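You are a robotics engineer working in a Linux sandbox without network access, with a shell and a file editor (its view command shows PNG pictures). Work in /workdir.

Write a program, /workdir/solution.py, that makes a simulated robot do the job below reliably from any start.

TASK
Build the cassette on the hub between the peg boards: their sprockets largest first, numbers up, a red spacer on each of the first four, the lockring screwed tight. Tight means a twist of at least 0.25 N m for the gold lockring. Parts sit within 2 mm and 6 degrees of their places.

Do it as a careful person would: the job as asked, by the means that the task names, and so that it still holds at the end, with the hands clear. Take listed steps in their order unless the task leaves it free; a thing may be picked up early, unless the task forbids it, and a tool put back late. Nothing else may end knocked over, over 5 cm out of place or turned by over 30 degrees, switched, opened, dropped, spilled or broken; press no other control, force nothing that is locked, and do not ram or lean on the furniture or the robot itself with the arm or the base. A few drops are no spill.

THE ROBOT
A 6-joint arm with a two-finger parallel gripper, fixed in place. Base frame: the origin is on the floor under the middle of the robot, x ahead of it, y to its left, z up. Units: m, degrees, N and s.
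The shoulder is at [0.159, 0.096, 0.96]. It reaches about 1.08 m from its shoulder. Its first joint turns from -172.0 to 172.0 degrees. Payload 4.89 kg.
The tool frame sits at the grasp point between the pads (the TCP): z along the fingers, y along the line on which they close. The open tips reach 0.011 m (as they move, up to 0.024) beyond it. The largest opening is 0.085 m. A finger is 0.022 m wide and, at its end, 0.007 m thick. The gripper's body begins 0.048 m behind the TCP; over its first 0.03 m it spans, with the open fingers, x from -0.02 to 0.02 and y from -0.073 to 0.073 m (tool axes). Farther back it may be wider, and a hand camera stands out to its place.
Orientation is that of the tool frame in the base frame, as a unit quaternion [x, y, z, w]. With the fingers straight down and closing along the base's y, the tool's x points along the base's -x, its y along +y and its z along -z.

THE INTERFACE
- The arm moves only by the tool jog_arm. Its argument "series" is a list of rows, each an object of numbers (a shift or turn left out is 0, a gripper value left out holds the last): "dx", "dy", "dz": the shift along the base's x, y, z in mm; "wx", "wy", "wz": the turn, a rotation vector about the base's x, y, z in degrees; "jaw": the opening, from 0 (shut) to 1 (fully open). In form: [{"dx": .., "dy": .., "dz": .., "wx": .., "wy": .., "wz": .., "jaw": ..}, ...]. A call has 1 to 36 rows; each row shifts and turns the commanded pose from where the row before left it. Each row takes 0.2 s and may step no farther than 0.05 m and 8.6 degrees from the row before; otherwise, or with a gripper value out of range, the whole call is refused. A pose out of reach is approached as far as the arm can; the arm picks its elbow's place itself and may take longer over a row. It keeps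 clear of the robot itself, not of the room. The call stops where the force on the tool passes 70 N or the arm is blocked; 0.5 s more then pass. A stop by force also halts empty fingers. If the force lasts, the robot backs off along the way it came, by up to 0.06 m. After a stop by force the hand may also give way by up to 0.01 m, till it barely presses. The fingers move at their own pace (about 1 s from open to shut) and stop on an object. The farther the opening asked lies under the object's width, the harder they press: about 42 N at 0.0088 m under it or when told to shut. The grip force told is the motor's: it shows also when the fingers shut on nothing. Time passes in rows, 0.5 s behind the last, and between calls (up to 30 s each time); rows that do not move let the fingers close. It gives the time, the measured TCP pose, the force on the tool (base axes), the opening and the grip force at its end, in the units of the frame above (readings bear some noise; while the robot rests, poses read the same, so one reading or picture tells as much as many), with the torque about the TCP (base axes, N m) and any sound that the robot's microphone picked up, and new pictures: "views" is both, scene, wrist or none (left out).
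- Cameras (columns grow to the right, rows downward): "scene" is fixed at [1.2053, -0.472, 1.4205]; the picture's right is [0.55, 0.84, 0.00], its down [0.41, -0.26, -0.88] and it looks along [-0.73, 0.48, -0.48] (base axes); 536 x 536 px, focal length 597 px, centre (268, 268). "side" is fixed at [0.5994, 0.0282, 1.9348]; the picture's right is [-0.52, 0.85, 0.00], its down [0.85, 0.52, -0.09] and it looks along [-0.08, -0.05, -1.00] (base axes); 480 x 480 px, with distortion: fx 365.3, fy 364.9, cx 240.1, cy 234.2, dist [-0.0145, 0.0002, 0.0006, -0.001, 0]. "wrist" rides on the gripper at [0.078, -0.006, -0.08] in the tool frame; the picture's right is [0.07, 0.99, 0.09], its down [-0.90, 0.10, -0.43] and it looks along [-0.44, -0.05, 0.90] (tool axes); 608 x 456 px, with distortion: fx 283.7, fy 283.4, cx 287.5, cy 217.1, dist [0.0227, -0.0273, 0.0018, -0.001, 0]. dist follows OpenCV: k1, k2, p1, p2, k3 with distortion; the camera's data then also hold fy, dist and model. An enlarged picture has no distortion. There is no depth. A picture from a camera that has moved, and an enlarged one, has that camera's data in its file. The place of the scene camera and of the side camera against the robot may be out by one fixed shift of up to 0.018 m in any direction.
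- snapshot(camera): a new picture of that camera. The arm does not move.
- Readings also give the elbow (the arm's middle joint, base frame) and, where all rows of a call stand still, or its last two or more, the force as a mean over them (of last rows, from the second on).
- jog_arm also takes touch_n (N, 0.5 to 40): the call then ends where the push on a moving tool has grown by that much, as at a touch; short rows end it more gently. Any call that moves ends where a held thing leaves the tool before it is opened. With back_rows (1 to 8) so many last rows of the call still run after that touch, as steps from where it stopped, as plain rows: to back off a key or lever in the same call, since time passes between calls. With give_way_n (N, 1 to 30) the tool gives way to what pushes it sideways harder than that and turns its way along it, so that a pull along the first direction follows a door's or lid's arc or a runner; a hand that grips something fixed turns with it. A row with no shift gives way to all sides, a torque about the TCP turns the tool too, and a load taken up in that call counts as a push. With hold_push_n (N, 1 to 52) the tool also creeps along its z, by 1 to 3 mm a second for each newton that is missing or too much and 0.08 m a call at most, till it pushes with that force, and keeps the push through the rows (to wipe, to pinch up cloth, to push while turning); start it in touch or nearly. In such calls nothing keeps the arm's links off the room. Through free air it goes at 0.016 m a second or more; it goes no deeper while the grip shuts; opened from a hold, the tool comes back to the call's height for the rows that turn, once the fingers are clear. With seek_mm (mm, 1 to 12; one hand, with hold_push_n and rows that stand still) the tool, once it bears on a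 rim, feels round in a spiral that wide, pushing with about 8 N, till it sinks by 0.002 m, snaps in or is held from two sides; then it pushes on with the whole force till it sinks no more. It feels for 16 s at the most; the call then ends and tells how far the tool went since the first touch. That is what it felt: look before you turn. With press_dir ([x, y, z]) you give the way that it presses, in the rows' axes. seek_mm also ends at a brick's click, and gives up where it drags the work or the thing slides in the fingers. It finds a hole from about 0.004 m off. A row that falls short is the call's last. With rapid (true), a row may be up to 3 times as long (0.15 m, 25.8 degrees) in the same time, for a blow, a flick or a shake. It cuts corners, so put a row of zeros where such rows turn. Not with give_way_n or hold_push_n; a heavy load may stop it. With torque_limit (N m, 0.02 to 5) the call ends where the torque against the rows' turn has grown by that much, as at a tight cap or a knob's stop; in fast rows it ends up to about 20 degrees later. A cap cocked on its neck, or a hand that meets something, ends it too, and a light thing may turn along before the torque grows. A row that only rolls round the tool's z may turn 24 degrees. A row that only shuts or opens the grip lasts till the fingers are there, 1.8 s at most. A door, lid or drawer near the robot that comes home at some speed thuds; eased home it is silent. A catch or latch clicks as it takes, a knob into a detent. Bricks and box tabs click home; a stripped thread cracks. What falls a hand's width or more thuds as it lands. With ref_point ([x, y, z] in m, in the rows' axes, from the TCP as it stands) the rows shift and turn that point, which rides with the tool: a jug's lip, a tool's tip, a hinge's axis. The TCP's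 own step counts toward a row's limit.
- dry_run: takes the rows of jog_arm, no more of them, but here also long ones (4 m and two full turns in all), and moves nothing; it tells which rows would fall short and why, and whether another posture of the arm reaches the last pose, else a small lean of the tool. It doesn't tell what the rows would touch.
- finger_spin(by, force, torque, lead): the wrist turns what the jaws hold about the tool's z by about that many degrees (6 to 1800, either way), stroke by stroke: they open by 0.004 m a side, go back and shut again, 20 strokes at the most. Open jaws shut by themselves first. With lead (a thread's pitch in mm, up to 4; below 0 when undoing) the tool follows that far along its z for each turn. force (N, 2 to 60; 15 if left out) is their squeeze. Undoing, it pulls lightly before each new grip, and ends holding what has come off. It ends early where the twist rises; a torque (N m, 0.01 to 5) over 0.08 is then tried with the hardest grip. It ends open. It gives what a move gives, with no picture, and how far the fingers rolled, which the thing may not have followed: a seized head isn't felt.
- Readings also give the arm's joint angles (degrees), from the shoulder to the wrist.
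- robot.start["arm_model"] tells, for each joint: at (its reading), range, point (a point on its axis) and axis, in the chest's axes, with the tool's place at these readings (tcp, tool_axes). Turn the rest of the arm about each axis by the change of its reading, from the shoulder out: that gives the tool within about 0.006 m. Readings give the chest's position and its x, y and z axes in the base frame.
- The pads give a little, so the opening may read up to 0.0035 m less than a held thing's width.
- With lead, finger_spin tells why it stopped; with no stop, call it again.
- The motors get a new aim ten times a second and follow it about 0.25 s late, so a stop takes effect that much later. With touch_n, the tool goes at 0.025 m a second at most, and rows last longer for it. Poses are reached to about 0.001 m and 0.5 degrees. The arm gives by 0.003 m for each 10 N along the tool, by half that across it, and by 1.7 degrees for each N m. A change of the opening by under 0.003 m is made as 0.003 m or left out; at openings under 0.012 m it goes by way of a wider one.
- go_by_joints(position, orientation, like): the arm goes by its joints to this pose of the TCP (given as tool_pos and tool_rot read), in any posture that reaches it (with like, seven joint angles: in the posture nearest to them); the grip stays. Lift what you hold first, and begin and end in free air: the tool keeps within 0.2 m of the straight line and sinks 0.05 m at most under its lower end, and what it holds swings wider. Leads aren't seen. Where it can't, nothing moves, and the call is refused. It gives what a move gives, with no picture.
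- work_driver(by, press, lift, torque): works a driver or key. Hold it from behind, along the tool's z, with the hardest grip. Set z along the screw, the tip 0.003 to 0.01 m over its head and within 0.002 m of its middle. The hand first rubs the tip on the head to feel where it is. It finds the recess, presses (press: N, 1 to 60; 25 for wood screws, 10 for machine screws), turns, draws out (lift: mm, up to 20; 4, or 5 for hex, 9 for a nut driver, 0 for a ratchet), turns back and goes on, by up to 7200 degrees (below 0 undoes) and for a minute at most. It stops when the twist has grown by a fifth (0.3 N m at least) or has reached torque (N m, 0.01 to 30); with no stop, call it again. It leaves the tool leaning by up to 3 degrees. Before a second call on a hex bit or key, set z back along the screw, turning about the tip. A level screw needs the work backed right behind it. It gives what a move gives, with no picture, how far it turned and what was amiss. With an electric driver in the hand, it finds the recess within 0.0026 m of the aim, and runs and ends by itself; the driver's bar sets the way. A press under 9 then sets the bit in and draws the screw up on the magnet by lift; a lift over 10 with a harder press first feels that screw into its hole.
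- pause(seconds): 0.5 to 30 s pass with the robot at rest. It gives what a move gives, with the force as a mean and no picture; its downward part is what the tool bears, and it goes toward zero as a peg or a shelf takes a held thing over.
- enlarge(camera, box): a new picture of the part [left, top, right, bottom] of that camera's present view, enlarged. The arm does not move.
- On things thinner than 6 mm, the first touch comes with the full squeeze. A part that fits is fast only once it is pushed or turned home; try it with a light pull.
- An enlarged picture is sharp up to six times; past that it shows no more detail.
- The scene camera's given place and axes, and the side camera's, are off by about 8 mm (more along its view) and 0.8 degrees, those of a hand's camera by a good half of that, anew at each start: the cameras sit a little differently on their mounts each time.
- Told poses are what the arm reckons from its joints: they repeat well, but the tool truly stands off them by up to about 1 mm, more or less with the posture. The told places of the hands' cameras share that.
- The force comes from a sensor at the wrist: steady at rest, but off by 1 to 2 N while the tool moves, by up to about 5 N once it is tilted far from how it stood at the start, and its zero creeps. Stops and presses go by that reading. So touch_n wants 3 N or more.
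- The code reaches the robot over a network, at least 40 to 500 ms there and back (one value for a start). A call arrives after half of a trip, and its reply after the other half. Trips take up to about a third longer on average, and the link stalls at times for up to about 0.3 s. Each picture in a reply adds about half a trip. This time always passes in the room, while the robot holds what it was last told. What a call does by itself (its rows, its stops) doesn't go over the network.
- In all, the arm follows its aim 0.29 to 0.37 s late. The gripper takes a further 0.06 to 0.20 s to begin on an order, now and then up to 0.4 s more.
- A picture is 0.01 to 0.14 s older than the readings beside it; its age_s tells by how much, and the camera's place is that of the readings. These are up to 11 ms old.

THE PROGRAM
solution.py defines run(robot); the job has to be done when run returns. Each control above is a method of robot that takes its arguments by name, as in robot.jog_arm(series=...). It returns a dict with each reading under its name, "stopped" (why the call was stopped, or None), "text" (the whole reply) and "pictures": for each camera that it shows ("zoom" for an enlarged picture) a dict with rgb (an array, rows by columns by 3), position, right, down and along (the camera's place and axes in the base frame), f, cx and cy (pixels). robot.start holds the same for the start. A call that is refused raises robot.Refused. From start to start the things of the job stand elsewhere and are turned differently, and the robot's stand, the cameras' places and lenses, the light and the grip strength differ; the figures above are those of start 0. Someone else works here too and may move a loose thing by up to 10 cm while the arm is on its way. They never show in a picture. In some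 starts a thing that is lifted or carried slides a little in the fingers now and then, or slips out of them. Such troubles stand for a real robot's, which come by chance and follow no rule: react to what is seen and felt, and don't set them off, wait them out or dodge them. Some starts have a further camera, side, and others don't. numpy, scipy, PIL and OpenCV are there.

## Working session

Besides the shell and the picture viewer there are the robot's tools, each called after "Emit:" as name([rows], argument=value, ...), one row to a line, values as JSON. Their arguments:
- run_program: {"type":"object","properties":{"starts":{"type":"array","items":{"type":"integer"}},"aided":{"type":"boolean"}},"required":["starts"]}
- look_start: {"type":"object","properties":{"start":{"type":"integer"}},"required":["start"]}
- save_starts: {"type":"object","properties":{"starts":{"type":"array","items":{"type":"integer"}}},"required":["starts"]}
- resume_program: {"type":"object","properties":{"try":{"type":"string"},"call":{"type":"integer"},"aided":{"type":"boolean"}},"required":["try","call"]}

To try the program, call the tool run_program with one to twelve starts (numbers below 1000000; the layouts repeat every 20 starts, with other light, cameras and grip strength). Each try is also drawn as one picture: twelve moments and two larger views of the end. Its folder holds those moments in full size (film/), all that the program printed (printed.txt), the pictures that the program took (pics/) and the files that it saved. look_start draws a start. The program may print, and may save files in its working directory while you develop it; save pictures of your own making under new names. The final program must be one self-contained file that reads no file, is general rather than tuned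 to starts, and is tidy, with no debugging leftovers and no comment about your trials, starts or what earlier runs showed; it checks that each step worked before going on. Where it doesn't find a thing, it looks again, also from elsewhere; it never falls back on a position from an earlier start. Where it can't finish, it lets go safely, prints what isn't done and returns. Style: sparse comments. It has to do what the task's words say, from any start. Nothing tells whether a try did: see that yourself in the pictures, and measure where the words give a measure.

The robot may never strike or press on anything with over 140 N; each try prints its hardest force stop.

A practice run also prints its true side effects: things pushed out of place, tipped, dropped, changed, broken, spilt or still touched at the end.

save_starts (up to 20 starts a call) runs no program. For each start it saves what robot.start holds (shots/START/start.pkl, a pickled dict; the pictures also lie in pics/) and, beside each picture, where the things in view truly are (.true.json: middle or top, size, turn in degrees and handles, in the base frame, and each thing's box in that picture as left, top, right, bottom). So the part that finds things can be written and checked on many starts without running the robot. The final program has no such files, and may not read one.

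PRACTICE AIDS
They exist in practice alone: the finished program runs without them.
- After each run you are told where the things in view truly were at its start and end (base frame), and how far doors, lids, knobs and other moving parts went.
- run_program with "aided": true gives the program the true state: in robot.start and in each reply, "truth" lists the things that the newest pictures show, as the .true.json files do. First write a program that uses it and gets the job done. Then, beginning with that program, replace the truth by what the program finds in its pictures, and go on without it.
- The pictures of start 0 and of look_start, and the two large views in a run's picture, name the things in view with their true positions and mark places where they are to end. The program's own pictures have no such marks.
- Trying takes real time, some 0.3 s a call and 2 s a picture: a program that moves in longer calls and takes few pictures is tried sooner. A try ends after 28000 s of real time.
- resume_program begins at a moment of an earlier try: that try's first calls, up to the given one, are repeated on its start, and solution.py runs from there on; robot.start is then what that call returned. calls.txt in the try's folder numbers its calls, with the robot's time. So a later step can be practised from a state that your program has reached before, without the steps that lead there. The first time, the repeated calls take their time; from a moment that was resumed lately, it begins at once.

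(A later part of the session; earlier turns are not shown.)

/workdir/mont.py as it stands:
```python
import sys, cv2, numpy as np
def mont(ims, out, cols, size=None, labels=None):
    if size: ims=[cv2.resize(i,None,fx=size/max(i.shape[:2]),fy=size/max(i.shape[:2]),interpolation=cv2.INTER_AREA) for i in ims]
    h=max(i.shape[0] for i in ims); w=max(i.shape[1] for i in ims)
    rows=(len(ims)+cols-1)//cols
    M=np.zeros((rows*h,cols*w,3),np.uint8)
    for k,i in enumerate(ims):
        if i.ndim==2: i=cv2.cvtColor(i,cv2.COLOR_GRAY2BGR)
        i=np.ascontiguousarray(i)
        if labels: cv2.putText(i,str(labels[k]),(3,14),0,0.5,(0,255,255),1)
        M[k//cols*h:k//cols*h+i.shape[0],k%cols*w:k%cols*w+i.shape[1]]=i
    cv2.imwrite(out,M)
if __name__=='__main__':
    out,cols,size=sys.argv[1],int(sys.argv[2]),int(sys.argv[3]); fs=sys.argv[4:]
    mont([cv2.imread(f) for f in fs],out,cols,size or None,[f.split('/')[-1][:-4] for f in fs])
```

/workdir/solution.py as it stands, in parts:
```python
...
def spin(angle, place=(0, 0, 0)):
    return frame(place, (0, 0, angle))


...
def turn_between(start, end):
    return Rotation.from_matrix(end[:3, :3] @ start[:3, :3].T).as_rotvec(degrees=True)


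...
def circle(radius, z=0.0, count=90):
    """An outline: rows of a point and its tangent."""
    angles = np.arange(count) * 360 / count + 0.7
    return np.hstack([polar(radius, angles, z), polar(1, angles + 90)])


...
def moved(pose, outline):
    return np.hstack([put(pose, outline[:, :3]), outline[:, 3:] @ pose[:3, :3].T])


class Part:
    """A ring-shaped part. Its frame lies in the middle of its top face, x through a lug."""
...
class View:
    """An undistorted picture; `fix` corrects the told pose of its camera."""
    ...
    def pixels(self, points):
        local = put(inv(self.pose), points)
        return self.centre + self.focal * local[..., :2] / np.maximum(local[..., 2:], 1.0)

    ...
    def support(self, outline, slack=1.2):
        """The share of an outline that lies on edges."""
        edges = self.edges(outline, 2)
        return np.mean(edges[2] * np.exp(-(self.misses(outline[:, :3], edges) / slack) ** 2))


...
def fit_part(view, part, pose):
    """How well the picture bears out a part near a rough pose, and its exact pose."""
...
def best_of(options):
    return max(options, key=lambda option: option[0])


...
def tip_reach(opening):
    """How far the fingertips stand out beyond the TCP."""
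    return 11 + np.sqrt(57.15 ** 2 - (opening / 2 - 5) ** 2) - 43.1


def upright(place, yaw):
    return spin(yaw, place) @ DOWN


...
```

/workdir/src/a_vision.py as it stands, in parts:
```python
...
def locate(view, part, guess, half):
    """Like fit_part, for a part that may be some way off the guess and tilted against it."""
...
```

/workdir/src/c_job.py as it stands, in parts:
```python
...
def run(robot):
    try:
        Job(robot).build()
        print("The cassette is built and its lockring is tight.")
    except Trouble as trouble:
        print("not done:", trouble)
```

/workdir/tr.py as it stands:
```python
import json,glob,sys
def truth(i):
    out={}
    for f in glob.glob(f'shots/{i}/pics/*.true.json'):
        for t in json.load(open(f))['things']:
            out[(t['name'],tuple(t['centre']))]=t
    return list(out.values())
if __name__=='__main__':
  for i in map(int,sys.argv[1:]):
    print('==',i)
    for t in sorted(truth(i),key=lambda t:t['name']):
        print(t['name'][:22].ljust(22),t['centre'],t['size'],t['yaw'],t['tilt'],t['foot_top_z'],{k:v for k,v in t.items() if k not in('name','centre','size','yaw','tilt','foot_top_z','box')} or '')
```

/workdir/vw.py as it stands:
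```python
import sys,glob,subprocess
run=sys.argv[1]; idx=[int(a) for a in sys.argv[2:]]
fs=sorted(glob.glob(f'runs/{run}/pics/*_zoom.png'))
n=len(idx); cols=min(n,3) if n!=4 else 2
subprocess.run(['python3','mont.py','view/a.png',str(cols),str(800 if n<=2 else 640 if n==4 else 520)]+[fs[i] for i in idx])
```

```bash
cd /workdir && cat > rp.py <<'E'
import sys,glob,json,pickle,cv2,numpy as np
sys.path.insert(0,'/workdir')
from solution import *
from mont import mont
def load(run,i):
    fs=sorted(glob.glob(f'runs/{run}/pics/*_zoom.png'),key=lambda f:int(f.split('/')[-1].split('_')[0]))
    rec=pickle.load(open(f'runs/{run}/views.pkl','rb'))[i]
    p=json.load(open(fs[i][:-4]+'.json')); p['rgb']=cv2.imread(fs[i])[...,::-1]
    v=View(p,rec[2]); v.tool=rec[3]; v.target=rec[1]; v.raw=p['rgb']
    return v
def draw(v,outlines,z=2):
    im=cv2.resize(np.ascontiguousarray(v.raw[...,::-1]),None,fx=z,fy=z,interpolation=cv2.INTER_CUBIC)
    for o,c in zip(outlines,[(0,255,0),(255,0,255),(255,255,0),(0,255,255)]*9):
        for p in v.pixels(o[:,:3]): cv2.circle(im,tuple(np.round((p+.5)*z*16-8).astype(int).tolist()),20,c,-1,cv2.LINE_AA,4)
    return im
E
python3 - <<'E'
from rp import *
v=load('006_start1',60)
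print(v.size,v.focal,v.target,v.tool)
part=Part('sprocket',1.01,13)
res=[]
for turn in 15+np.arange(0,360,30):
    held=inv(spin(turn)@upright((0,0,tip_reach(52.58)-6),0))
    g=v.tool@held
    s,p=fit_part(v,part,g)
    res.append((s,p,g)); print(turn,round(v.support(moved(g,part.outline),3),2),round(s,2),(inv(v.tool)@p)[:3,3]-held[:3,3],turn_between(g,p))
s,p,g=best_of(res)
cv2.imwrite('view/a.png',draw(v,[moved(p,part.outline),moved(g,part.outline)]))
E
```

```text
[608 454] 998.7 [ 628.44 -314.96 1000.27] [[  -0.93    0.35    0.1   627.  ]
 [   0.35    0.94   -0.01 -314.37]
 [  -0.1     0.03   -0.99 1015.13]
 [   0.      0.      0.      1.  ]]
15 0.2 0.19 [ 0.68 -0.01 -1.23] [-7.47  1.22 24.18]
45 0.23 0.17 [ 0.4  -0.13 -0.26] [-6.85  3.88 81.58]
75 0.19 0.19 [ 0.41 -0.09 -1.03] [-9.57  4.04 82.03]
105 0.19 0.16 [-0.16 -0.08 -0.55] [-7.   -1.41 54.06]
135 0.2 0.18 [ 0.94 -0.29 -1.55] [-11.16  -3.96 111.07]
165 0.2 0.16 [-0.26 -0.39  0.47] [  14.74   -0.11 -164.89]
195 0.18 0.15 [-0.5  -0.46  0.55] [  6.8   -1.97 -54.06]
225 0.19 0.16 [ 0.29 -0.01 -0.8 ] [  4.96  -2.1  -25.1 ]
255 0.21 0.14 [ 0.67  0.08 -0.61] [  11.71   -3.16 -111.82]
285 0.22 0.16 [ 0.1   0.26 -0.04] [ 0.85 -2.83  1.49]
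315 0.18 0.17 [-0.25 -0.01  0.65] [-4.7  -3.   27.62]
345 0.19 0.13 [ 0.16 -0.29 -0.04] [  2.58   0.54 -28.78]
```

View /workdir/view/a.png

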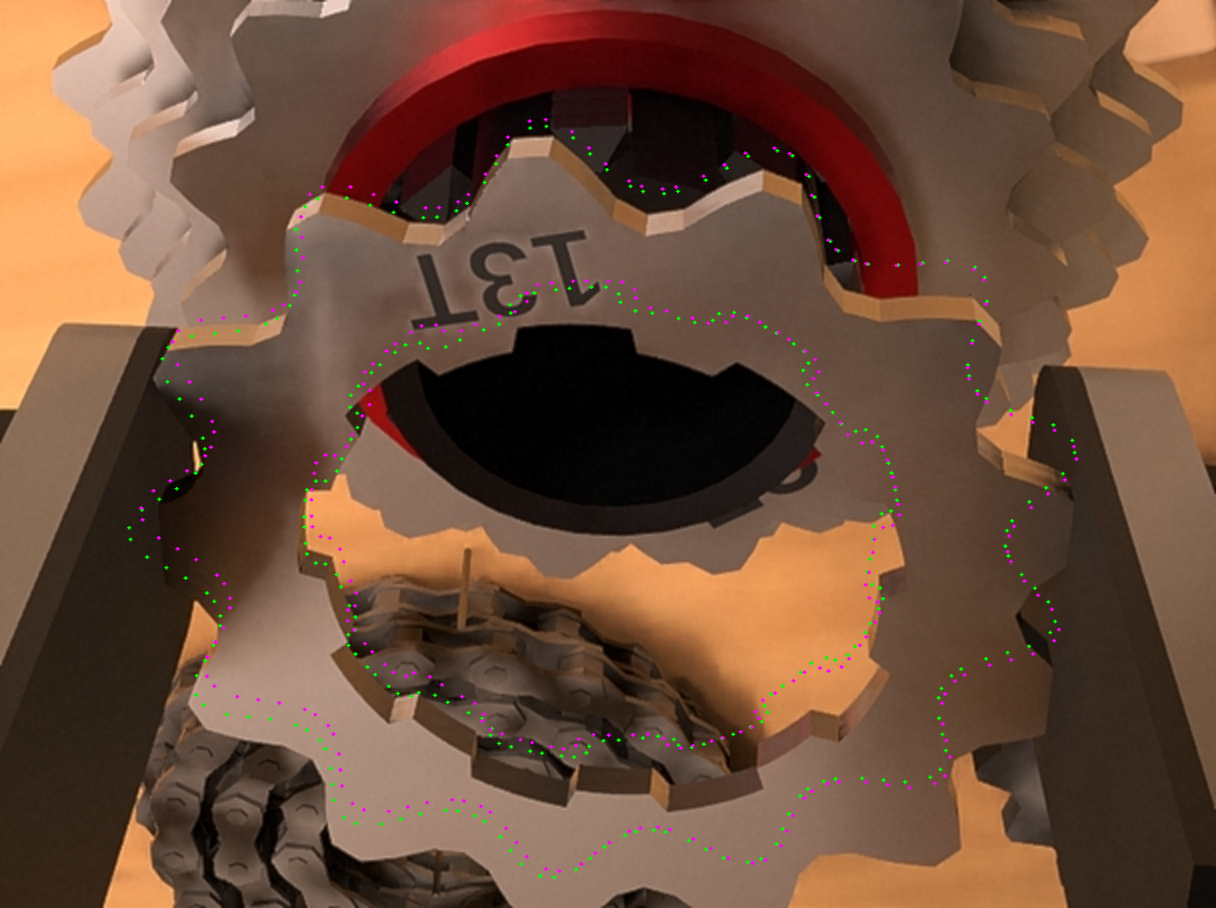

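```bash
cd /workdir && python3 - <<'E'
from rp import *
import time
v=load('006_start1',60)
part=Part('sprocket',1.01,13)
held=inv(spin(75)@upright((0,0,tip_reach(52.58)-6),0))
g=v.tool@held
t=time.time()
s,p=locate(v,part,g,9); print(time.time()-t)
print(s,(inv(v.tool)@p)[:3,3]-held[:3,3],turn_between(held,inv(v.tool)@p))
q=p
for k in range(4):
    s,q=fit_part(v,part,q); print(s,(inv(v.tool)@q)[:3,3]-held[:3,3],turn_between(held,inv(v.tool)@q), v.support(moved(q,part.rim)),v.support(moved(q,part.bore)))
cv2.imwrite('view/a.png',draw(v,[moved(q,part.outline),moved(p,part.outline)]))
E
```

```text
6.831926584243774
0.3679822084457648 [ 1.21 -0.21 -5.  ] [-3.96 -2.05 -0.03]
0.36809723812465417 [ 1.2  -0.21 -4.98] [-3.99 -2.08 -0.02] 0.35995978370983767 0.37817218168585576
0.36785395520047226 [ 1.2  -0.21 -4.99] [-3.98 -2.07 -0.  ] 0.3579365883204281 0.38013259990909837
0.36797770773711064 [ 1.2  -0.21 -4.98] [-3.99 -2.08 -0.01] 0.359366791706796 0.3786388418698812
0.3668947143081236 [ 1.2  -0.21 -4.99] [-3.99 -2.08 -0.01] 0.35868173644560464 0.37706316309029
```

View /workdir/view/a.png

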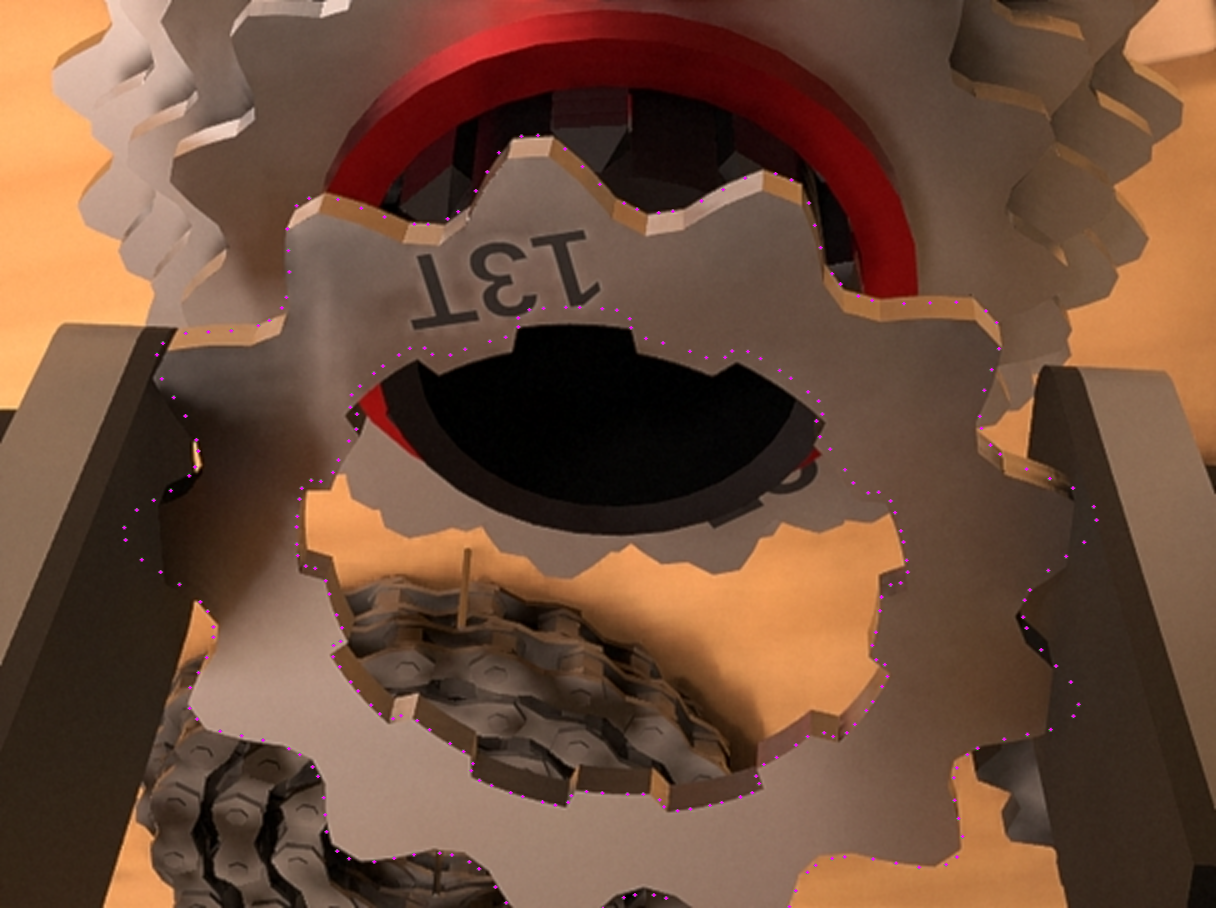

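```bash
cd /workdir && python3 - <<'E'
import glob,subprocess
f5=sorted(glob.glob('runs/006_start5/pics/*_zoom.png')); f3=sorted(glob.glob('runs/006_start3/pics/*_zoom.png')); f7=sorted(glob.glob('runs/006_start7/pics/*_zoom.png'))
subprocess.run(['python3','mont.py','view/a.png','3','600']+f5[:3]+f3[:3]+[f7[2],f3[12],f3[13]])
E
python3 - <<'E'
import sys; sys.path.insert(0,'/workdir')
from tr import *
import numpy as np
for i in range(20):
    t=truth(i)
    P=np.array([x['centre'][:2] for x in t if 'sprocket' in x['name'] or 'spacer' in x['name']])
    row=np.linalg.svd(P-P.mean(0))[2][0]
    w=[x for x in t if 'wheel' in x['name']]
    print(i,len(P),round((np.degrees(np.arctan2(row[1],row[0]))+180)%180-90,1),P.mean(0).round(3),P.min(0),P.max(0),'maxr',np.hypot(P[:,0]-.06,P[:,1]).max().round(3),[(x['axis'],x['centre']) for x in w])
E
```

```text
0 10 11.0 [ 0.619 -0.052] [ 0.521 -0.356] [0.742 0.256] maxr 0.762 []
1 10 -6.9 [ 0.584 -0.335] [ 0.504 -0.64 ] [ 0.686 -0.032] maxr 0.845 []
2 10 5.3 [ 0.625 -0.164] [ 0.541 -0.453] [0.723 0.13 ] maxr 0.791 []
3 10 0.9 [ 0.492 -0.245] [ 0.436 -0.545] [0.569 0.046] maxr 0.726 [([-0.03, -1.0, 0.0], [0.882, 0.115, 1.217])]
4 10 -5.8 [ 0.535 -0.204] [ 0.446 -0.542] [0.628 0.125] maxr 0.732 []
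5 10 10.2 [ 0.705 -0.136] [ 0.618 -0.444] [0.818 0.161] maxr 0.86 []
6 10 5.2 [ 0.655 -0.11 ] [ 0.58  -0.382] [0.74 0.16] maxr 0.776 []
7 10 12.2 [ 0.536 -0.059] [ 0.42  -0.356] [0.667 0.253] maxr 0.687 [([0.23, -0.97, 0.0], [0.801, 0.425, 1.21])]
8 10 8.6 [ 0.559 -0.056] [ 0.484 -0.338] [0.666 0.223] maxr 0.686 []
9 10 -9.3 [ 0.547 -0.387] [ 0.45  -0.676] [ 0.658 -0.108] maxr 0.836 []
10 10 2.8 [ 0.526 -0.241] [ 0.468 -0.535] [0.607 0.044] maxr 0.75 []
11 10 0.6 [ 0.453 -0.323] [ 0.4   -0.604] [ 0.528 -0.048] maxr 0.748 [([-0.1, -1.0, 0.0], [0.881, 0.059, 1.214])]
12 10 5.7 [ 0.549 -0.167] [ 0.469 -0.483] [0.641 0.156] maxr 0.752 []
13 10 -3.0 [ 0.539 -0.12 ] [ 0.461 -0.425] [0.618 0.172] maxr 0.656 [([-0.04, -1.0, 0.0], [0.941, 0.236, 1.225])]
14 10 4.9 [ 0.539 -0.171] [ 0.467 -0.51 ] [0.635 0.16 ] maxr 0.757 []
15 10 -8.0 [ 0.567 -0.349] [ 0.469 -0.656] [ 0.662 -0.063] maxr 0.83 []
16 10 -8.0 [ 0.656 -0.247] [ 0.578 -0.557] [0.764 0.076] maxr 0.837 []
17 10 14.1 [ 0.547 -0.034] [ 0.442 -0.318] [0.67  0.254] maxr 0.676 []
18 10 5.2 [ 0.581 -0.17 ] [ 0.498 -0.468] [0.667 0.136] maxr 0.759 []
19 10 -17.6 [ 0.563 -0.372] [ 0.446 -0.674] [ 0.714 -0.066] maxr 0.834 []
```

View /workdir/view/a.png

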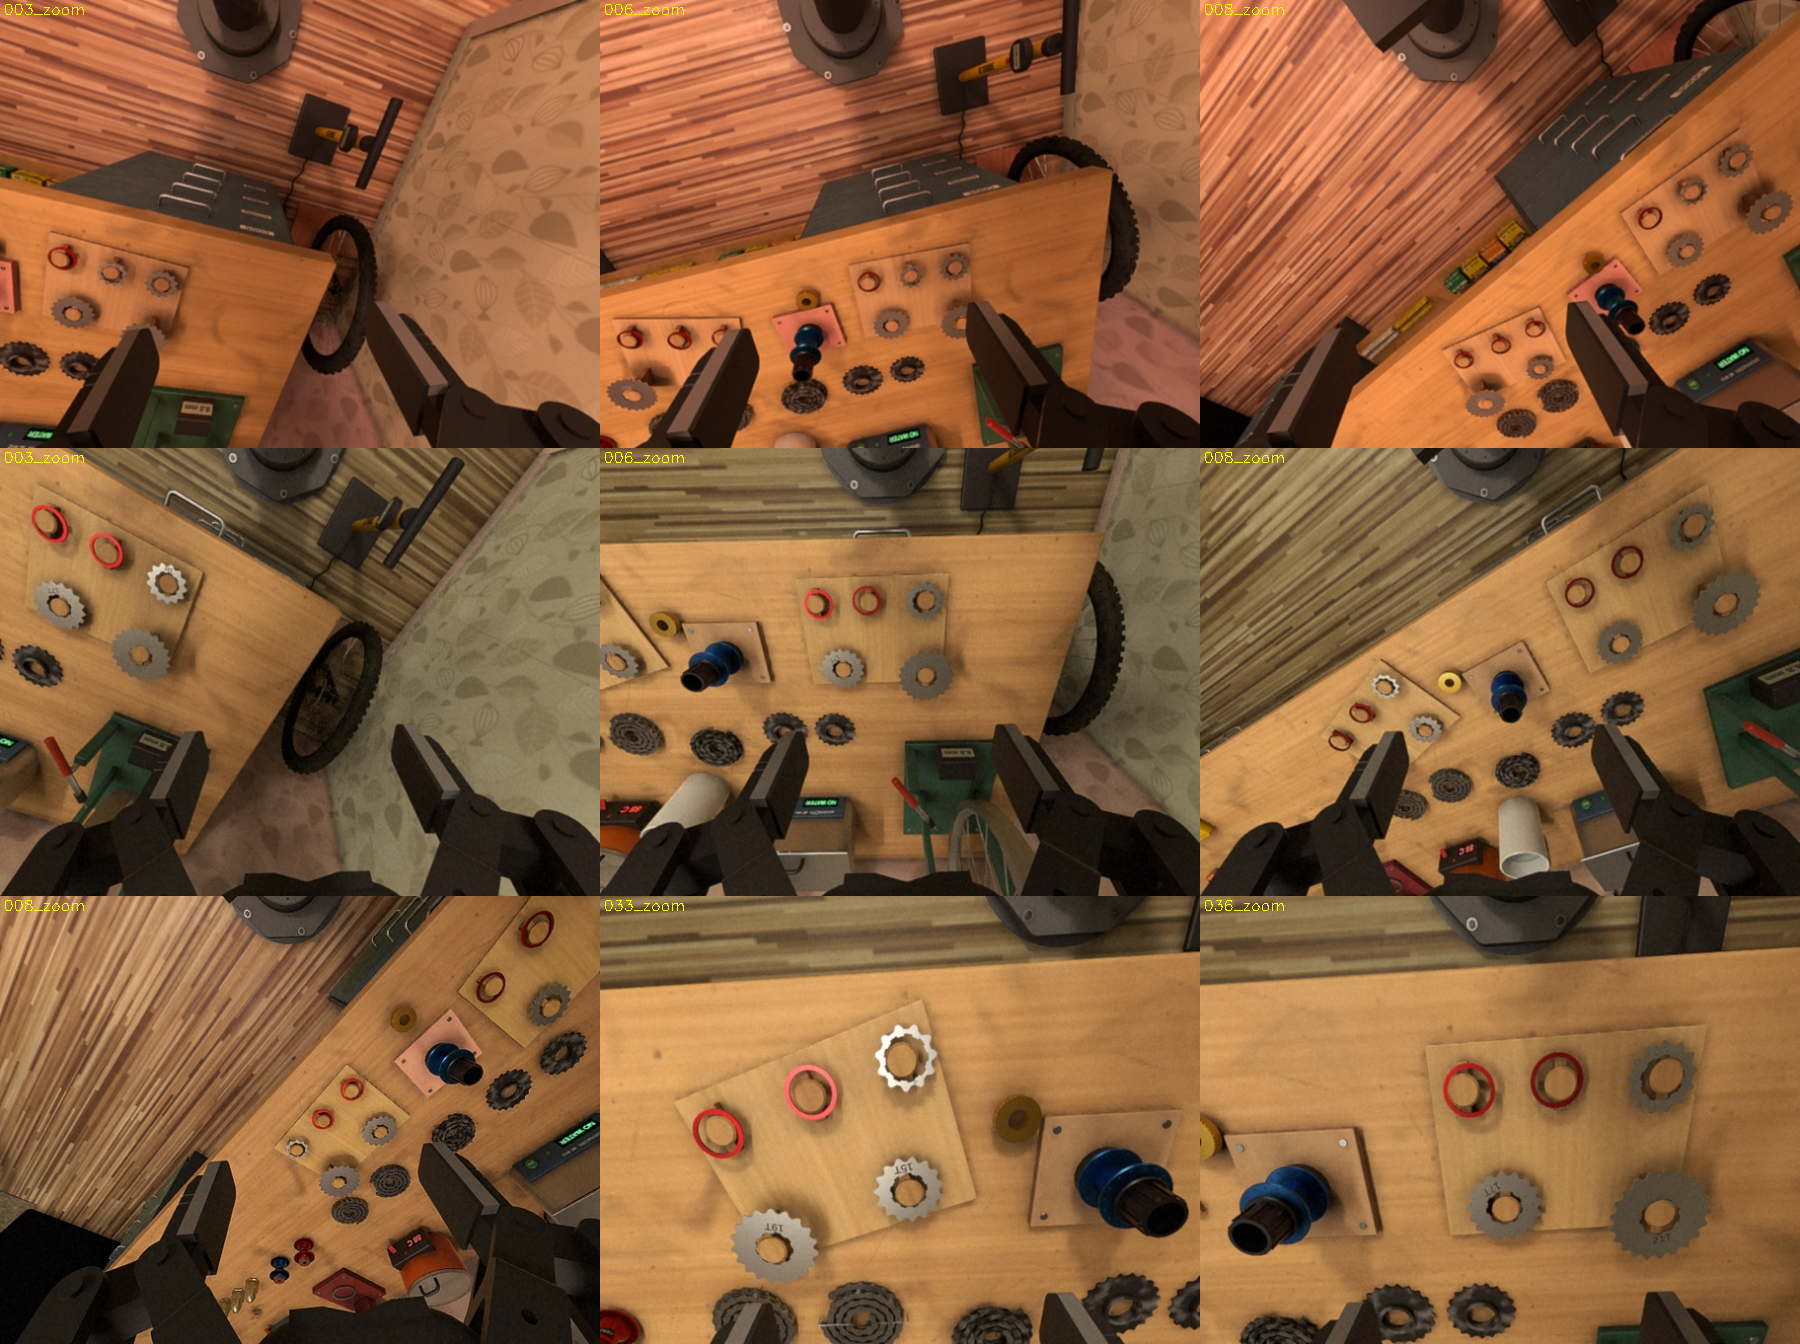

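Emit:
save_starts(starts=[20,21,22,23,24,25,26,27,28,29,30,31,32,33,34,35,36,37,38,39])

```text
shots/20: start.pkl, pics/000_scene.true.json, pics/000_wrist.true.json, pics/000_side.true.json
shots/21: start.pkl, pics/000_scene.true.json, pics/000_wrist.true.json, pics/000_side.true.json
shots/22: start.pkl, pics/000_scene.true.json, pics/000_wrist.true.json, pics/000_side.true.json
shots/23: start.pkl, pics/000_scene.true.json, pics/000_wrist.true.json, pics/000_side.true.json
shots/24: start.pkl, pics/000_scene.true.json, pics/000_wrist.true.json, pics/000_side.true.json
shots/25: start.pkl, pics/000_scene.true.json, pics/000_wrist.true.json, pics/000_side.true.json
shots/26: start.pkl, pics/000_scene.true.json, pics/000_wrist.true.json, pics/000_side.true.json
shots/27: start.pkl, pics/000_scene.true.json, pics/000_wrist.true.json, pics/000_side.true.json
shots/28: start.pkl, pics/000_scene.true.json, pics/000_wrist.true.json, pics/000_side.true.json
shots/29: start.pkl, pics/000_scene.true.json, pics/000_wrist.true.json, pics/000_side.true.json
shots/30: start.pkl, pics/000_scene.true.json, pics/000_wrist.true.json, pics/000_side.true.json
shots/31: start.pkl, pics/000_scene.true.json, pics/000_wrist.true.json, pics/000_side.true.json
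shots/32: start.pkl, pics/000_scene.true.json, pics/000_wrist.true.json, pics/000_side.true.json
shots/33: start.pkl, pics/000_scene.true.json, pics/000_wrist.true.json, pics/000_side.true.json
shots/34: start.pkl, pics/000_scene.true.json, pics/000_wrist.true.json, pics/000_side.true.json
shots/35: start.pkl, pics/000_scene.true.json, pics/000_wrist.true.json, pics/000_side.true.json
shots/36: start.pkl, pics/000_scene.true.json, pics/000_wrist.true.json, pics/000_side.true.json
shots/37: start.pkl, pics/000_scene.true.json, pics/000_wrist.true.json, pics/000_side.true.json
shots/38: start.pkl, pics/000_scene.true.json, pics/000_wrist.true.json, pics/000_side.true.json
shots/39: start.pkl, pics/000_scene.true.json, pics/000_wrist.true.json, pics/000_side.true.json
```

```bash
cd /workdir && python3 - <<'E'
import sys,pickle; sys.path.insert(0,'/workdir')
from tr import *
import numpy as np
for j in range(20):
  for i in (j,j+20):
    t=truth(i)
    a=[x for x in t if 'twenty' in x['name']]
    l=[x for x in t if 'lockring' in x['name']]
    tl=[x['tilt'] for x in t if 'sprocket' in x['name'] or 'spacer' in x['name'] or 'lockring' in x['name']]
    s=pickle.load(open(f'shots/{i}/start.pkl','rb'))
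    print(i,[(x['centre'],x['size'][0],x['yaw']) for x in a],[(x['centre'],x['tilt']) for x in l],max(tl),len(tl),s['tool_pos'],s['tool_rot'], round(s['chest position'][2],3))
E
```

```text
0 [([0.629, 0.256, 0.932], 0.085, -96.0)] [([0.56, -0.078, 0.891], 0)] 0 11 [0.4568, -0.2177, 1.2539] [0.0, 1.0, 0.0, 0.0] 0.96
20 [([0.629, 0.256, 0.932], 0.085, -96.0)] [([0.56, -0.078, 0.891], 0)] 0 11 [0.4629, 0.1029, 1.2679] [0.0, 1.0, 0.0, 0.001] 0.96
1 [([0.686, -0.038, 0.928], 0.086, 77.0)] [([0.516, -0.335, 0.887], 0)] 0 11 [0.3467, -0.3133, 1.2538] [-0.001, 1.0, 0.0, 0.0] 0.96
21 [([0.686, -0.038, 0.928], 0.086, 77.0)] [([0.516, -0.335, 0.887], 0)] 0 11 [0.5345, -0.0457, 1.1864] [0.0, 1.0, 0.0, 0.0] 0.96
2 [([0.723, -0.432, 0.918], 0.082, 78.0)] [([0.573, -0.144, 0.879], 0)] 0 11 [0.4361, 0.2985, 1.2129] [0.0, 1.0, 0.0, 0.0] 0.96
22 [([0.723, -0.432, 0.918], 0.082, 78.0)] [([0.573, -0.144, 0.879], 0)] 0 11 [0.5569, -0.0607, 1.1692] [0.0, 1.0, 0.0, 0.0] 0.96
3 [([0.555, 0.046, 0.925], 0.081, 102.0)] [([0.405, -0.241, 0.886], 0)] 0 11 [0.5578, 0.1001, 1.197] [0.0, 1.0, 0.001, 0.001] 0.96
23 [([0.555, 0.046, 0.925], 0.081, 102.0)] [([0.405, -0.241, 0.886], 0)] 0 11 [0.4328, 0.1057, 1.2578] [0.0, 1.0, 0.0, 0.0] 0.96
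4 [([0.552, -0.542, 0.936], 0.085, 96.0)] [([0.498, -0.257, 0.895], 0)] 0 11 [0.4198, 0.1748, 1.2321] [0.0, 1.0, 0.0, 0.0] 0.96
24 [([0.552, -0.542, 0.936], 0.085, 96.0)] [([0.498, -0.257, 0.895], 0)] 0 11 [0.6055, -0.0074, 1.1709] [0.0, 1.0, 0.0, 0.0] 0.96
5 [([0.797, -0.444, 0.937], 0.083, -89.0)] [([0.659, -0.111, 0.898], 0)] 0 11 [0.3323, 0.2007, 1.2528] [0.0, 1.0, 0.0, 0.0] 0.96
25 [([0.797, -0.444, 0.937], 0.083, -89.0)] [([0.659, -0.111, 0.898], 0)] 0 11 [0.2869, -0.3554, 1.2448] [0.0, 1.0, 0.0, 0.0] 0.96
6 [([0.71, 0.15, 0.936], 0.085, -90.0)] [([0.589, -0.127, 0.895], 0)] 0 11 [0.4097, -0.2804, 1.1771] [0.0, 1.0, 0.0, 0.001] 0.96
26 [([0.71, 0.15, 0.936], 0.085, -90.0)] [([0.589, -0.128, 0.895], 0)] 0 11 [0.4611, 0.1107, 1.2775] [0.0, 1.0, 0.0, 0.001] 0.96
7 [([0.667, -0.322, 0.92], 0.086, 118.0)] [([0.46, -0.075, 0.879], 0)] 0 11 [0.4142, 0.2317, 1.2561] [0.0, 1.0, 0.0, 0.001] 0.96
27 [([0.667, -0.322, 0.92], 0.086, 118.0)] [([0.46, -0.075, 0.879], 0)] 0 11 [0.4506, 0.3331, 1.1646] [0.0, 1.0, 0.0, 0.0] 0.96
8 [([0.593, 0.223, 0.937], 0.084, -110.0)] [([0.484, -0.041, 0.896], 0)] 0 11 [0.4592, -0.1216, 1.2696] [0.0, 1.0, 0.0, 0.0] 0.96
28 [([0.593, 0.223, 0.937], 0.084, -110.0)] [([0.484, -0.041, 0.896], 0)] 0 11 [0.3607, -0.3739, 1.2406] [0.0, 1.0, 0.0, 0.0] 0.96
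9 [([0.658, -0.13, 0.939], 0.087, -102.0)] [([0.503, -0.369, 0.898], 0)] 0 11 [0.5106, 0.0257, 1.2088] [-0.001, 1.0, 0.0, 0.0] 0.96
29 [([0.658, -0.13, 0.939], 0.087, -102.0)] [([0.503, -0.369, 0.898], 0)] 0 11 [0.5566, 0.0304, 1.2122] [0.0, 1.0, 0.0, 0.001] 0.96
10 [([0.58, 0.044, 0.927], 0.085, 114.0)] [([0.483, -0.26, 0.886], 0)] 0 11 [0.4235, -0.3667, 1.1886] [0.001, 1.0, 0.001, 0.0] 0.96
30 [([0.58, 0.044, 0.927], 0.085, 114.0)] [([0.483, -0.26, 0.886], 0)] 0 11 [0.5363, -0.1629, 1.2013] [0.001, 1.0, 0.0, 0.0] 0.96
11 [([0.513, -0.048, 0.921], 0.081, 97.0)] [([0.399, -0.348, 0.882], 0)] 1 11 [0.5499, 0.1078, 1.1582] [0.0, 1.0, 0.0, 0.0] 0.96
31 [([0.513, -0.048, 0.921], 0.081, 97.0)] [([0.399, -0.348, 0.882], 0)] 1 11 [0.498, -0.1886, 1.1934] [0.003, 1.0, -0.003, 0.001] 0.96
12 [([0.578, 0.156, 0.925], 0.085, 91.0)] [([0.531, -0.09, 0.884], 0)] 0 11 [0.4615, 0.1091, 1.2624] [0.0, 1.0, 0.0, 0.001] 0.96
32 [([0.578, 0.156, 0.925], 0.085, 91.0)] [([0.531, -0.09, 0.884], 0)] 0 11 [0.555, 0.0515, 1.2267] [0.0, 1.0, 0.0, 0.0] 0.96
13 [([0.605, 0.172, 0.934], 0.084, 117.0)] [([0.481, -0.127, 0.894], 0)] 0 11 [0.523, 0.0763, 1.1835] [0.0, 1.0, 0.0, 0.0] 0.96
33 [([0.605, 0.172, 0.934], 0.084, 117.0)] [([0.481, -0.127, 0.894], 0)] 0 11 [0.3675, -0.2665, 1.2399] [0.0, 1.0, -0.001, 0.001] 0.96
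14 [([0.635, -0.492, 0.938], 0.087, -91.0)] [([0.539, -0.088, 0.896], 0)] 0 11 [0.4256, 0.1008, 1.1743] [0.0, 1.0, 0.0, 0.0] 0.96
34 [([0.635, -0.493, 0.938], 0.087, -91.0)] [([0.539, -0.088, 0.896], 0)] 0 11 [0.4064, 0.2264, 1.1761] [0.0, 1.0, 0.0, 0.0] 0.96
15 [([0.66, -0.063, 0.929], 0.086, -68.0)] [([0.473, -0.379, 0.888], 0)] 0 11 [0.3892, -0.2708, 1.2529] [0.0, 1.0, 0.0, 0.0] 0.96
35 [([0.66, -0.063, 0.929], 0.086, -68.0)] [([0.473, -0.379, 0.888], 0)] 0 11 [0.2879, -0.3772, 1.2569] [-0.001, 1.0, 0.0, 0.0] 0.96
16 [([0.742, 0.076, 0.924], 0.081, -78.0)] [([0.579, -0.193, 0.885], 0)] 0 11 [0.4901, -0.2725, 1.1751] [0.0, 1.0, 0.0, 0.0] 0.96
36 [([0.742, 0.076, 0.924], 0.081, -78.0)] [([0.579, -0.193, 0.885], 0)] 0 11 [0.4327, 0.1127, 1.2318] [0.0, 1.0, 0.0, 0.0] 0.96
17 [([0.657, -0.318, 0.94], 0.087, 131.0)] [([0.51, -0.078, 0.898], 0)] 0 11 [0.3816, 0.2818, 1.2513] [0.0, 1.0, 0.001, 0.0] 0.96
37 [([0.657, -0.318, 0.94], 0.087, 131.0)] [([0.51, -0.078, 0.898], 0)] 0 11 [0.4785, -0.2915, 1.1979] [0.0, 1.0, 0.0, 0.001] 0.96
18 [([0.597, 0.136, 0.931], 0.082, -65.0)] [([0.531, -0.211, 0.892], 0)] 0 11 [0.3908, -0.4017, 1.1864] [0.0, 1.0, 0.0, 0.0] 0.96
38 [([0.597, 0.136, 0.931], 0.082, -65.0)] [([0.531, -0.211, 0.892], 0)] 0 11 [0.4451, 0.1633, 1.2651] [0.0, 1.0, 0.0, 0.0] 0.96
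19 [([0.714, -0.091, 0.928], 0.083, -136.0)] [([0.488, -0.42, 0.888], 0)] 0 11 [0.3056, -0.3639, 1.2572] [0.0, 1.0, -0.001, 0.001] 0.96
39 [([0.714, -0.091, 0.928], 0.083, -136.0)] [([0.488, -0.42, 0.888], 0)] 0 11 [0.4798, 0.0912, 1.1927] [-0.001, 1.0, -0.001, 0.001] 0.96
```

```bash
cd /workdir && grep -v "#view" runs/006_start2/log.txt | cut -c1-200 | sed -n 4,200p | grep -E "found|hand|seat|down|spin|NOTE| in " | cut -c1-170 | head -90; tail -22 runs/006_start2/log.txt | grep view
```

```text
21T sprocket found 0.88 [ 723.66 -431.95  919.35] tilt 0.18 yaw 77.95
 hand 0.80 [-0.73 -0.06 -0.37] [-0.33 -0.27 -0.12] w 78.80 vs hub [-1.49 -0.76 16.03] 5.98 F [-0.77 -0.51 -0.96]
 in None
 hand 0.82 [-0.   -0.01 -0.01] [-0.02 -0.01  0.01] w 78.80 vs hub [ 0.41 -0.22 -0.72] 0.16 F [-1.52  0.01  0.28]
 down -26.31 [ 0.18 -0.28 -0.45] [-0.5 -0.5 -0.5] None
 seat 0.82 [0.13 0.01 0.25] 0.18 depth 26.04
spacer found 0.91 [ 585.81 -304.92  894.32] tilt 0.41 yaw -0.74
 hand 0.82 [ 0.01 -0.07 -0.12] [ 0.13 -0.02 -0.61] w 39.50 vs hub [ 0.16 -0.86 16.51] 0.36 F [-0.59 -0.52 -0.16]
 in None
 hand 0.82 [-0.06 -0.    0.08] [-0.01 -0.09 -0.01] w 39.50 vs hub [ 0.21  0.21 -0.69] 0.34 F [-1.05 -0.54 -0.46]
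 down -20.21 [0.1  0.14 0.46] [-0.3  0.   0.6] None
 seat 0.89 [0.24 0.01 0.12] 0.53 depth 22.98
19T sprocket found 0.79 [688.47  92.74 919.41] tilt 0.31 yaw -96.99
 hand 0.74 [ 0.35 -0.07 -0.  ] [-0.36 -0.46 -0.07] w 71.60 vs hub [-2.53 -0.62 15.71] 6.15 F [-0.86 -0.08 -0.79]
 in None
 hand 0.76 [0.02 0.01 0.  ] [0.02 0.01 0.02] w 71.60 vs hub [ 0.29  0.35 -1.78] 0.37 F [-1.23 -0.71 -0.08]
 down -20.11 [-0.08  0.18 -0.53] [-1.2  0.1  0. ] None
 seat 0.60 [ 0.15  0.09 -0.12] 0.23 depth 21.22
spacer found 0.91 [563.17  54.76 894.22] tilt 0.18 yaw 0.34
 hand 0.82 [ 1.04 -0.07 -0.21] [ 0.26 -0.03 -0.49] w 40.10 vs hub [-0.68  0.17 16.65] 0.47 F [-0.26 -0.23 -0.05]
 in None
 hand 0.83 [-0.05 -0.01  0.08] [ 0.01 -0.07 -0.08] w 40.10 vs hub [ 0.39  0.35 -1.48] 0.49 F [-1.55 -0.87  0.74]
 down -15.14 [0.06 0.19 0.38] [-0.6 -0.1  0.8] None
 seat 0.89 [-0.02  0.14 -0.22] 0.48 depth 18.13
17T sprocket found 0.88 [ 691.92 -307.94  893.29] tilt 0.30 yaw -92.30
 hand 0.75 [ 0.07 -0.06 -0.01] [-0.94 -0.68 -0.04] w 64.40 vs hub [-2.33 -0.06 16.49] 6.35 F [-0.43 -0.3  -0.07]
 in None
 hand 0.81 [ 0.01 -0.01 -0.01] [0.04 0.03 0.01] w 64.40 vs hub [ 0.16  0.54 -0.85] 0.31 F [-0.33 -1.04  0.88]
 down -14.72 [0.09 0.05 0.76] [-0.5  0.   0.4] None
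 seat 0.63 [-0.03  0.18  0.23] 0.16 depth 15.66
spacer found 0.86 [541.44 -18.06 894.16] tilt 0.26 yaw -1.18
 hand 0.82 [ 0.11 -0.07 -0.58] [ 0.17  0.06 -0.53] w 40.10 vs hub [-0.45  0.6  17.87] 0.34 F [-0.63 -0.57  0.01]
 in None
 hand 0.84 [-0.06 -0.01  0.1 ] [-0.   -0.08  0.01] w 40.10 vs hub [ 0.35  0.15 -0.71] 0.31 F [-0.6   0.51  0.86]
 down -9.88 [ 0.32 -0.25 -0.03] [-0.6  0.3  0.7] None
 seat 0.89 [ 0.04 -0.22 -0.36] 0.44 depth 13.08
15T sprocket found 0.78 [643.71 -24.72 893.53] tilt 0.13 yaw 116.39
 hand 0.74 [ 0.18 -0.06 -0.21] [-1.03 -0.79 -0.05] w 57.20 vs hub [-2.38 -0.52 15.11] 6.11 F [-0.68 -0.31 -0.2 ]
 in None
 hand 0.77 [ 0.03 -0.01 -0.04] [-0.01  0.08  0.05] w 57.20 vs hub [ 0.07  0.15 -1.15] 0.56 F [-0.71 -0.14  0.16]
 down -9.46 [0.09 0.17 0.04] [-1.   0.   0.2] None
 seat 0.62 [-0.12  0.37  0.06] 0.26 depth 10.64
spacer found 0.94 [ 619.6  -452.85  894.31] tilt 0.37 yaw -3.85
 hand 0.80 [ 0.42 -0.07 -0.26] [-0.48 -0.19  1.29] w 39.10 vs hub [ 0.1   0.43 17.59] 0.30 F [-0.49  0.04 -0.12]
 in None
 hand 0.84 [-0.07 -0.01  0.11] [-0.01 -0.11 -0.19] w 39.10 vs hub [ 0.29 -0.17 -0.83] 0.39 F [-0.18 -0.05 -0.02]
 down -4.88 [0.07 0.21 0.24] [-0.5  0.2  0.2] None
 seat 0.41 [-1.34  0.08  6.11] 5.32 depth 1.12
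 seat 0.50 [-0.38 -0.32  2.91] 2.33 depth 4.46
 seat 0.92 [ 0.2  -0.07  2.93] 5.52 depth 4.45
spacer found 0.29 [ 689.04 -183.12  913.58] tilt 12.68 yaw -20.56
spacer found 0.64 [ 695.19 -176.22  921.72] tilt 0.13 yaw -6.17
TROUBLE the spacer was not found [ 20.59 -23.77  55.23] 48.10
 seat 0.39 [-0.01  0.06  0.88] 0.75 depth 6.59
13T sprocket found 0.78 [589.57 130.28 893.73] tilt 0.28 yaw -101.13
 hand 0.73 [ 0.57 -0.07  0.07] [-0.27 -0.19 -0.04] w 49.60 vs hub [-2.12 -0.   15.32] 5.77 F [-0.87 -0.14 -0.14]
 in None
 hand 0.71 [ 0.03  0.01 -0.03] [-0.01  0.03  0.04] w 49.60 vs hub [ 0.18  0.1  -2.05] 0.20 F [-1.29  0.55  0.15]
 down -5.31 [-0.16  0.18 -0.39] [-0.7  0.8  0.3] None
 seat 0.60 [ 0.21 -0.23  0.13] 0.28 depth 5.36
11T sprocket found 0.84 [ 606.48 -379.38  897.22] tilt 0.45 yaw 115.13
 hand 0.69 [-0.23 -0.06  0.31] [-0.25 -0.51  0.08] w 42.40 vs hub [ 0.04 -0.36 18.4 ] 0.53 F [-0.37 -0.11 -0.18]
   NOTE 421.60 stopped in row 10: the force on the tool changed by as much as was asked; the commanded pose now lies on the row's line, as far along as the tool got
 in stopped in row 10: the force on the tool changed by as much as was asked; the commanded pose now lies on the row's line, as far along as the tool got
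 hand 0.73 [-0.01  0.    0.01] [-0.    0.06 -0.07] w 42.40 vs hub [0.5  0.38 5.46] 0.27 F [-0.5  0.2  1. ]
 hand 0.72 [-0.02  0.01  0.01] [-0.    0.    0.07] w 42.40 vs hub [ 0.26  0.43 13.18] 0.24 F [-0.51 -0.25 -0.12]
 in None
 hand 0.70 [-0.04 -0.01  0.04] [-0.01  0.    0.04] w 42.40 vs hub [0.11 0.02 0.05] 0.23 F [-0.9   0.03  0.18]
 down -3.70 [-0.43 -0.12 -1.1 ] [-0.87  0.07  0.25] None
 seat 0.68 [-0.16 -0.41  0.33] 0.24 depth -0.05
lockring found 0.72 [ 573.21 -143.55  887.25] tilt 1.24 yaw -1.01
 hand 0.57 [ 0.73 -0.14 -0.58] [-0.28 -1.14 -4.79] w 37.20 vs hub [-0.34 -0.09 32.14] 0.99 F [-0.49 -0.09 -0.33]
 in None
 hand 0.62 [-0.   -0.01  0.01] [-0.06  0.    0.24] w 37.20 vs hub [ 0.29 -0.16 13.97] 0.15 F [-0.14 -0.53 -0.24]
   NOTE 458.40 stopped in row 4: the force on the tool changed by as much as was asked; the commanded pose now lies on the row's line, as far along as the tool got
 hand 0.62 [-0.2   0.01  0.3 ] [-0.01  0.02  0.13] w 37.20 vs hub [ 0.8  -0.15 11.98] 0.10 F [0.2 0.3 0.3]
 spin fingers rolled: 900.0 | strokes: 6 [-0.13 -0.22 25.16]
   NOTE 578.20 stopped: the twist at the wrist rose to the torque asked for
 spin fingers rolled: 361.0 | strokes: 7 | stopped: the twist at the wrist rose to the torque asked for [-0.13  0.18 25.76]
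 seat 0.69 [0.25 0.27 0.16] 0.52 depth -10.07
   #view 74 t=437.0
   #view 75 t=441.1
   #view 76 t=451.1
   #view 77 t=456.6
   #view 78 t=458.4
   #view 79 t=580.3
```

```bash
cd /workdir && python3 vw.py 006_start2 55 56 57 70 73 74 75 76 79; grep -n "view" runs/006_start2/log.txt | sed -n 46,66p | tr '\n' ' '; grep -n "seat" runs/006_start2/log.txt | cut -c1-70
```

```text
117:   #view 45 t=268.5 121:   #view 46 t=281.8 125:   #view 47 t=287.3 128:   #view 48 t=293.3 131:   #view 49 t=297.9 133:   #view 50 t=302.0 137:   #view 51 t=313.5 141:   #view 52 t=319.5 144:   #view 53 t=324.1 146:   #view 54 t=326.8 148:   #view 55 t=331.0 151:   #view 56 t=334.9 152:   #view 57 t=337.8 153:   #view 58 t=340.8 155:   #view 59 t=345.4 157:   #view 60 t=348.1 160:   #view 61 t=354.1 163:   #view 62 t=362.1 165:   #view 63 t=366.2 169:   #view 64 t=379.6 173:   #view 65 t=386.4 33: seat 0.82 [0.13 0.01 0.25] 0.18 depth 26.04
49: seat 0.89 [0.24 0.01 0.12] 0.53 depth 22.98
65: seat 0.60 [ 0.15  0.09 -0.12] 0.23 depth 21.22
81: seat 0.89 [-0.02  0.14 -0.22] 0.48 depth 18.13
97: seat 0.63 [-0.03  0.18  0.23] 0.16 depth 15.66
113: seat 0.89 [ 0.04 -0.22 -0.36] 0.44 depth 13.08
129: seat 0.62 [-0.12  0.37  0.06] 0.26 depth 10.64
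145: seat 0.41 [-1.34  0.08  6.11] 5.32 depth 1.12
147: seat 0.50 [-0.38 -0.32  2.91] 2.33 depth 4.46
149: seat 0.92 [ 0.2  -0.07  2.93] 5.52 depth 4.45
161: seat 0.39 [-0.01  0.06  0.88] 0.75 depth 6.59
177: seat 0.60 [ 0.21 -0.23  0.13] 0.28 depth 5.36
200: seat 0.68 [-0.16 -0.41  0.33] 0.24 depth -0.05
221: seat 0.69 [0.25 0.27 0.16] 0.52 depth -10.07
```

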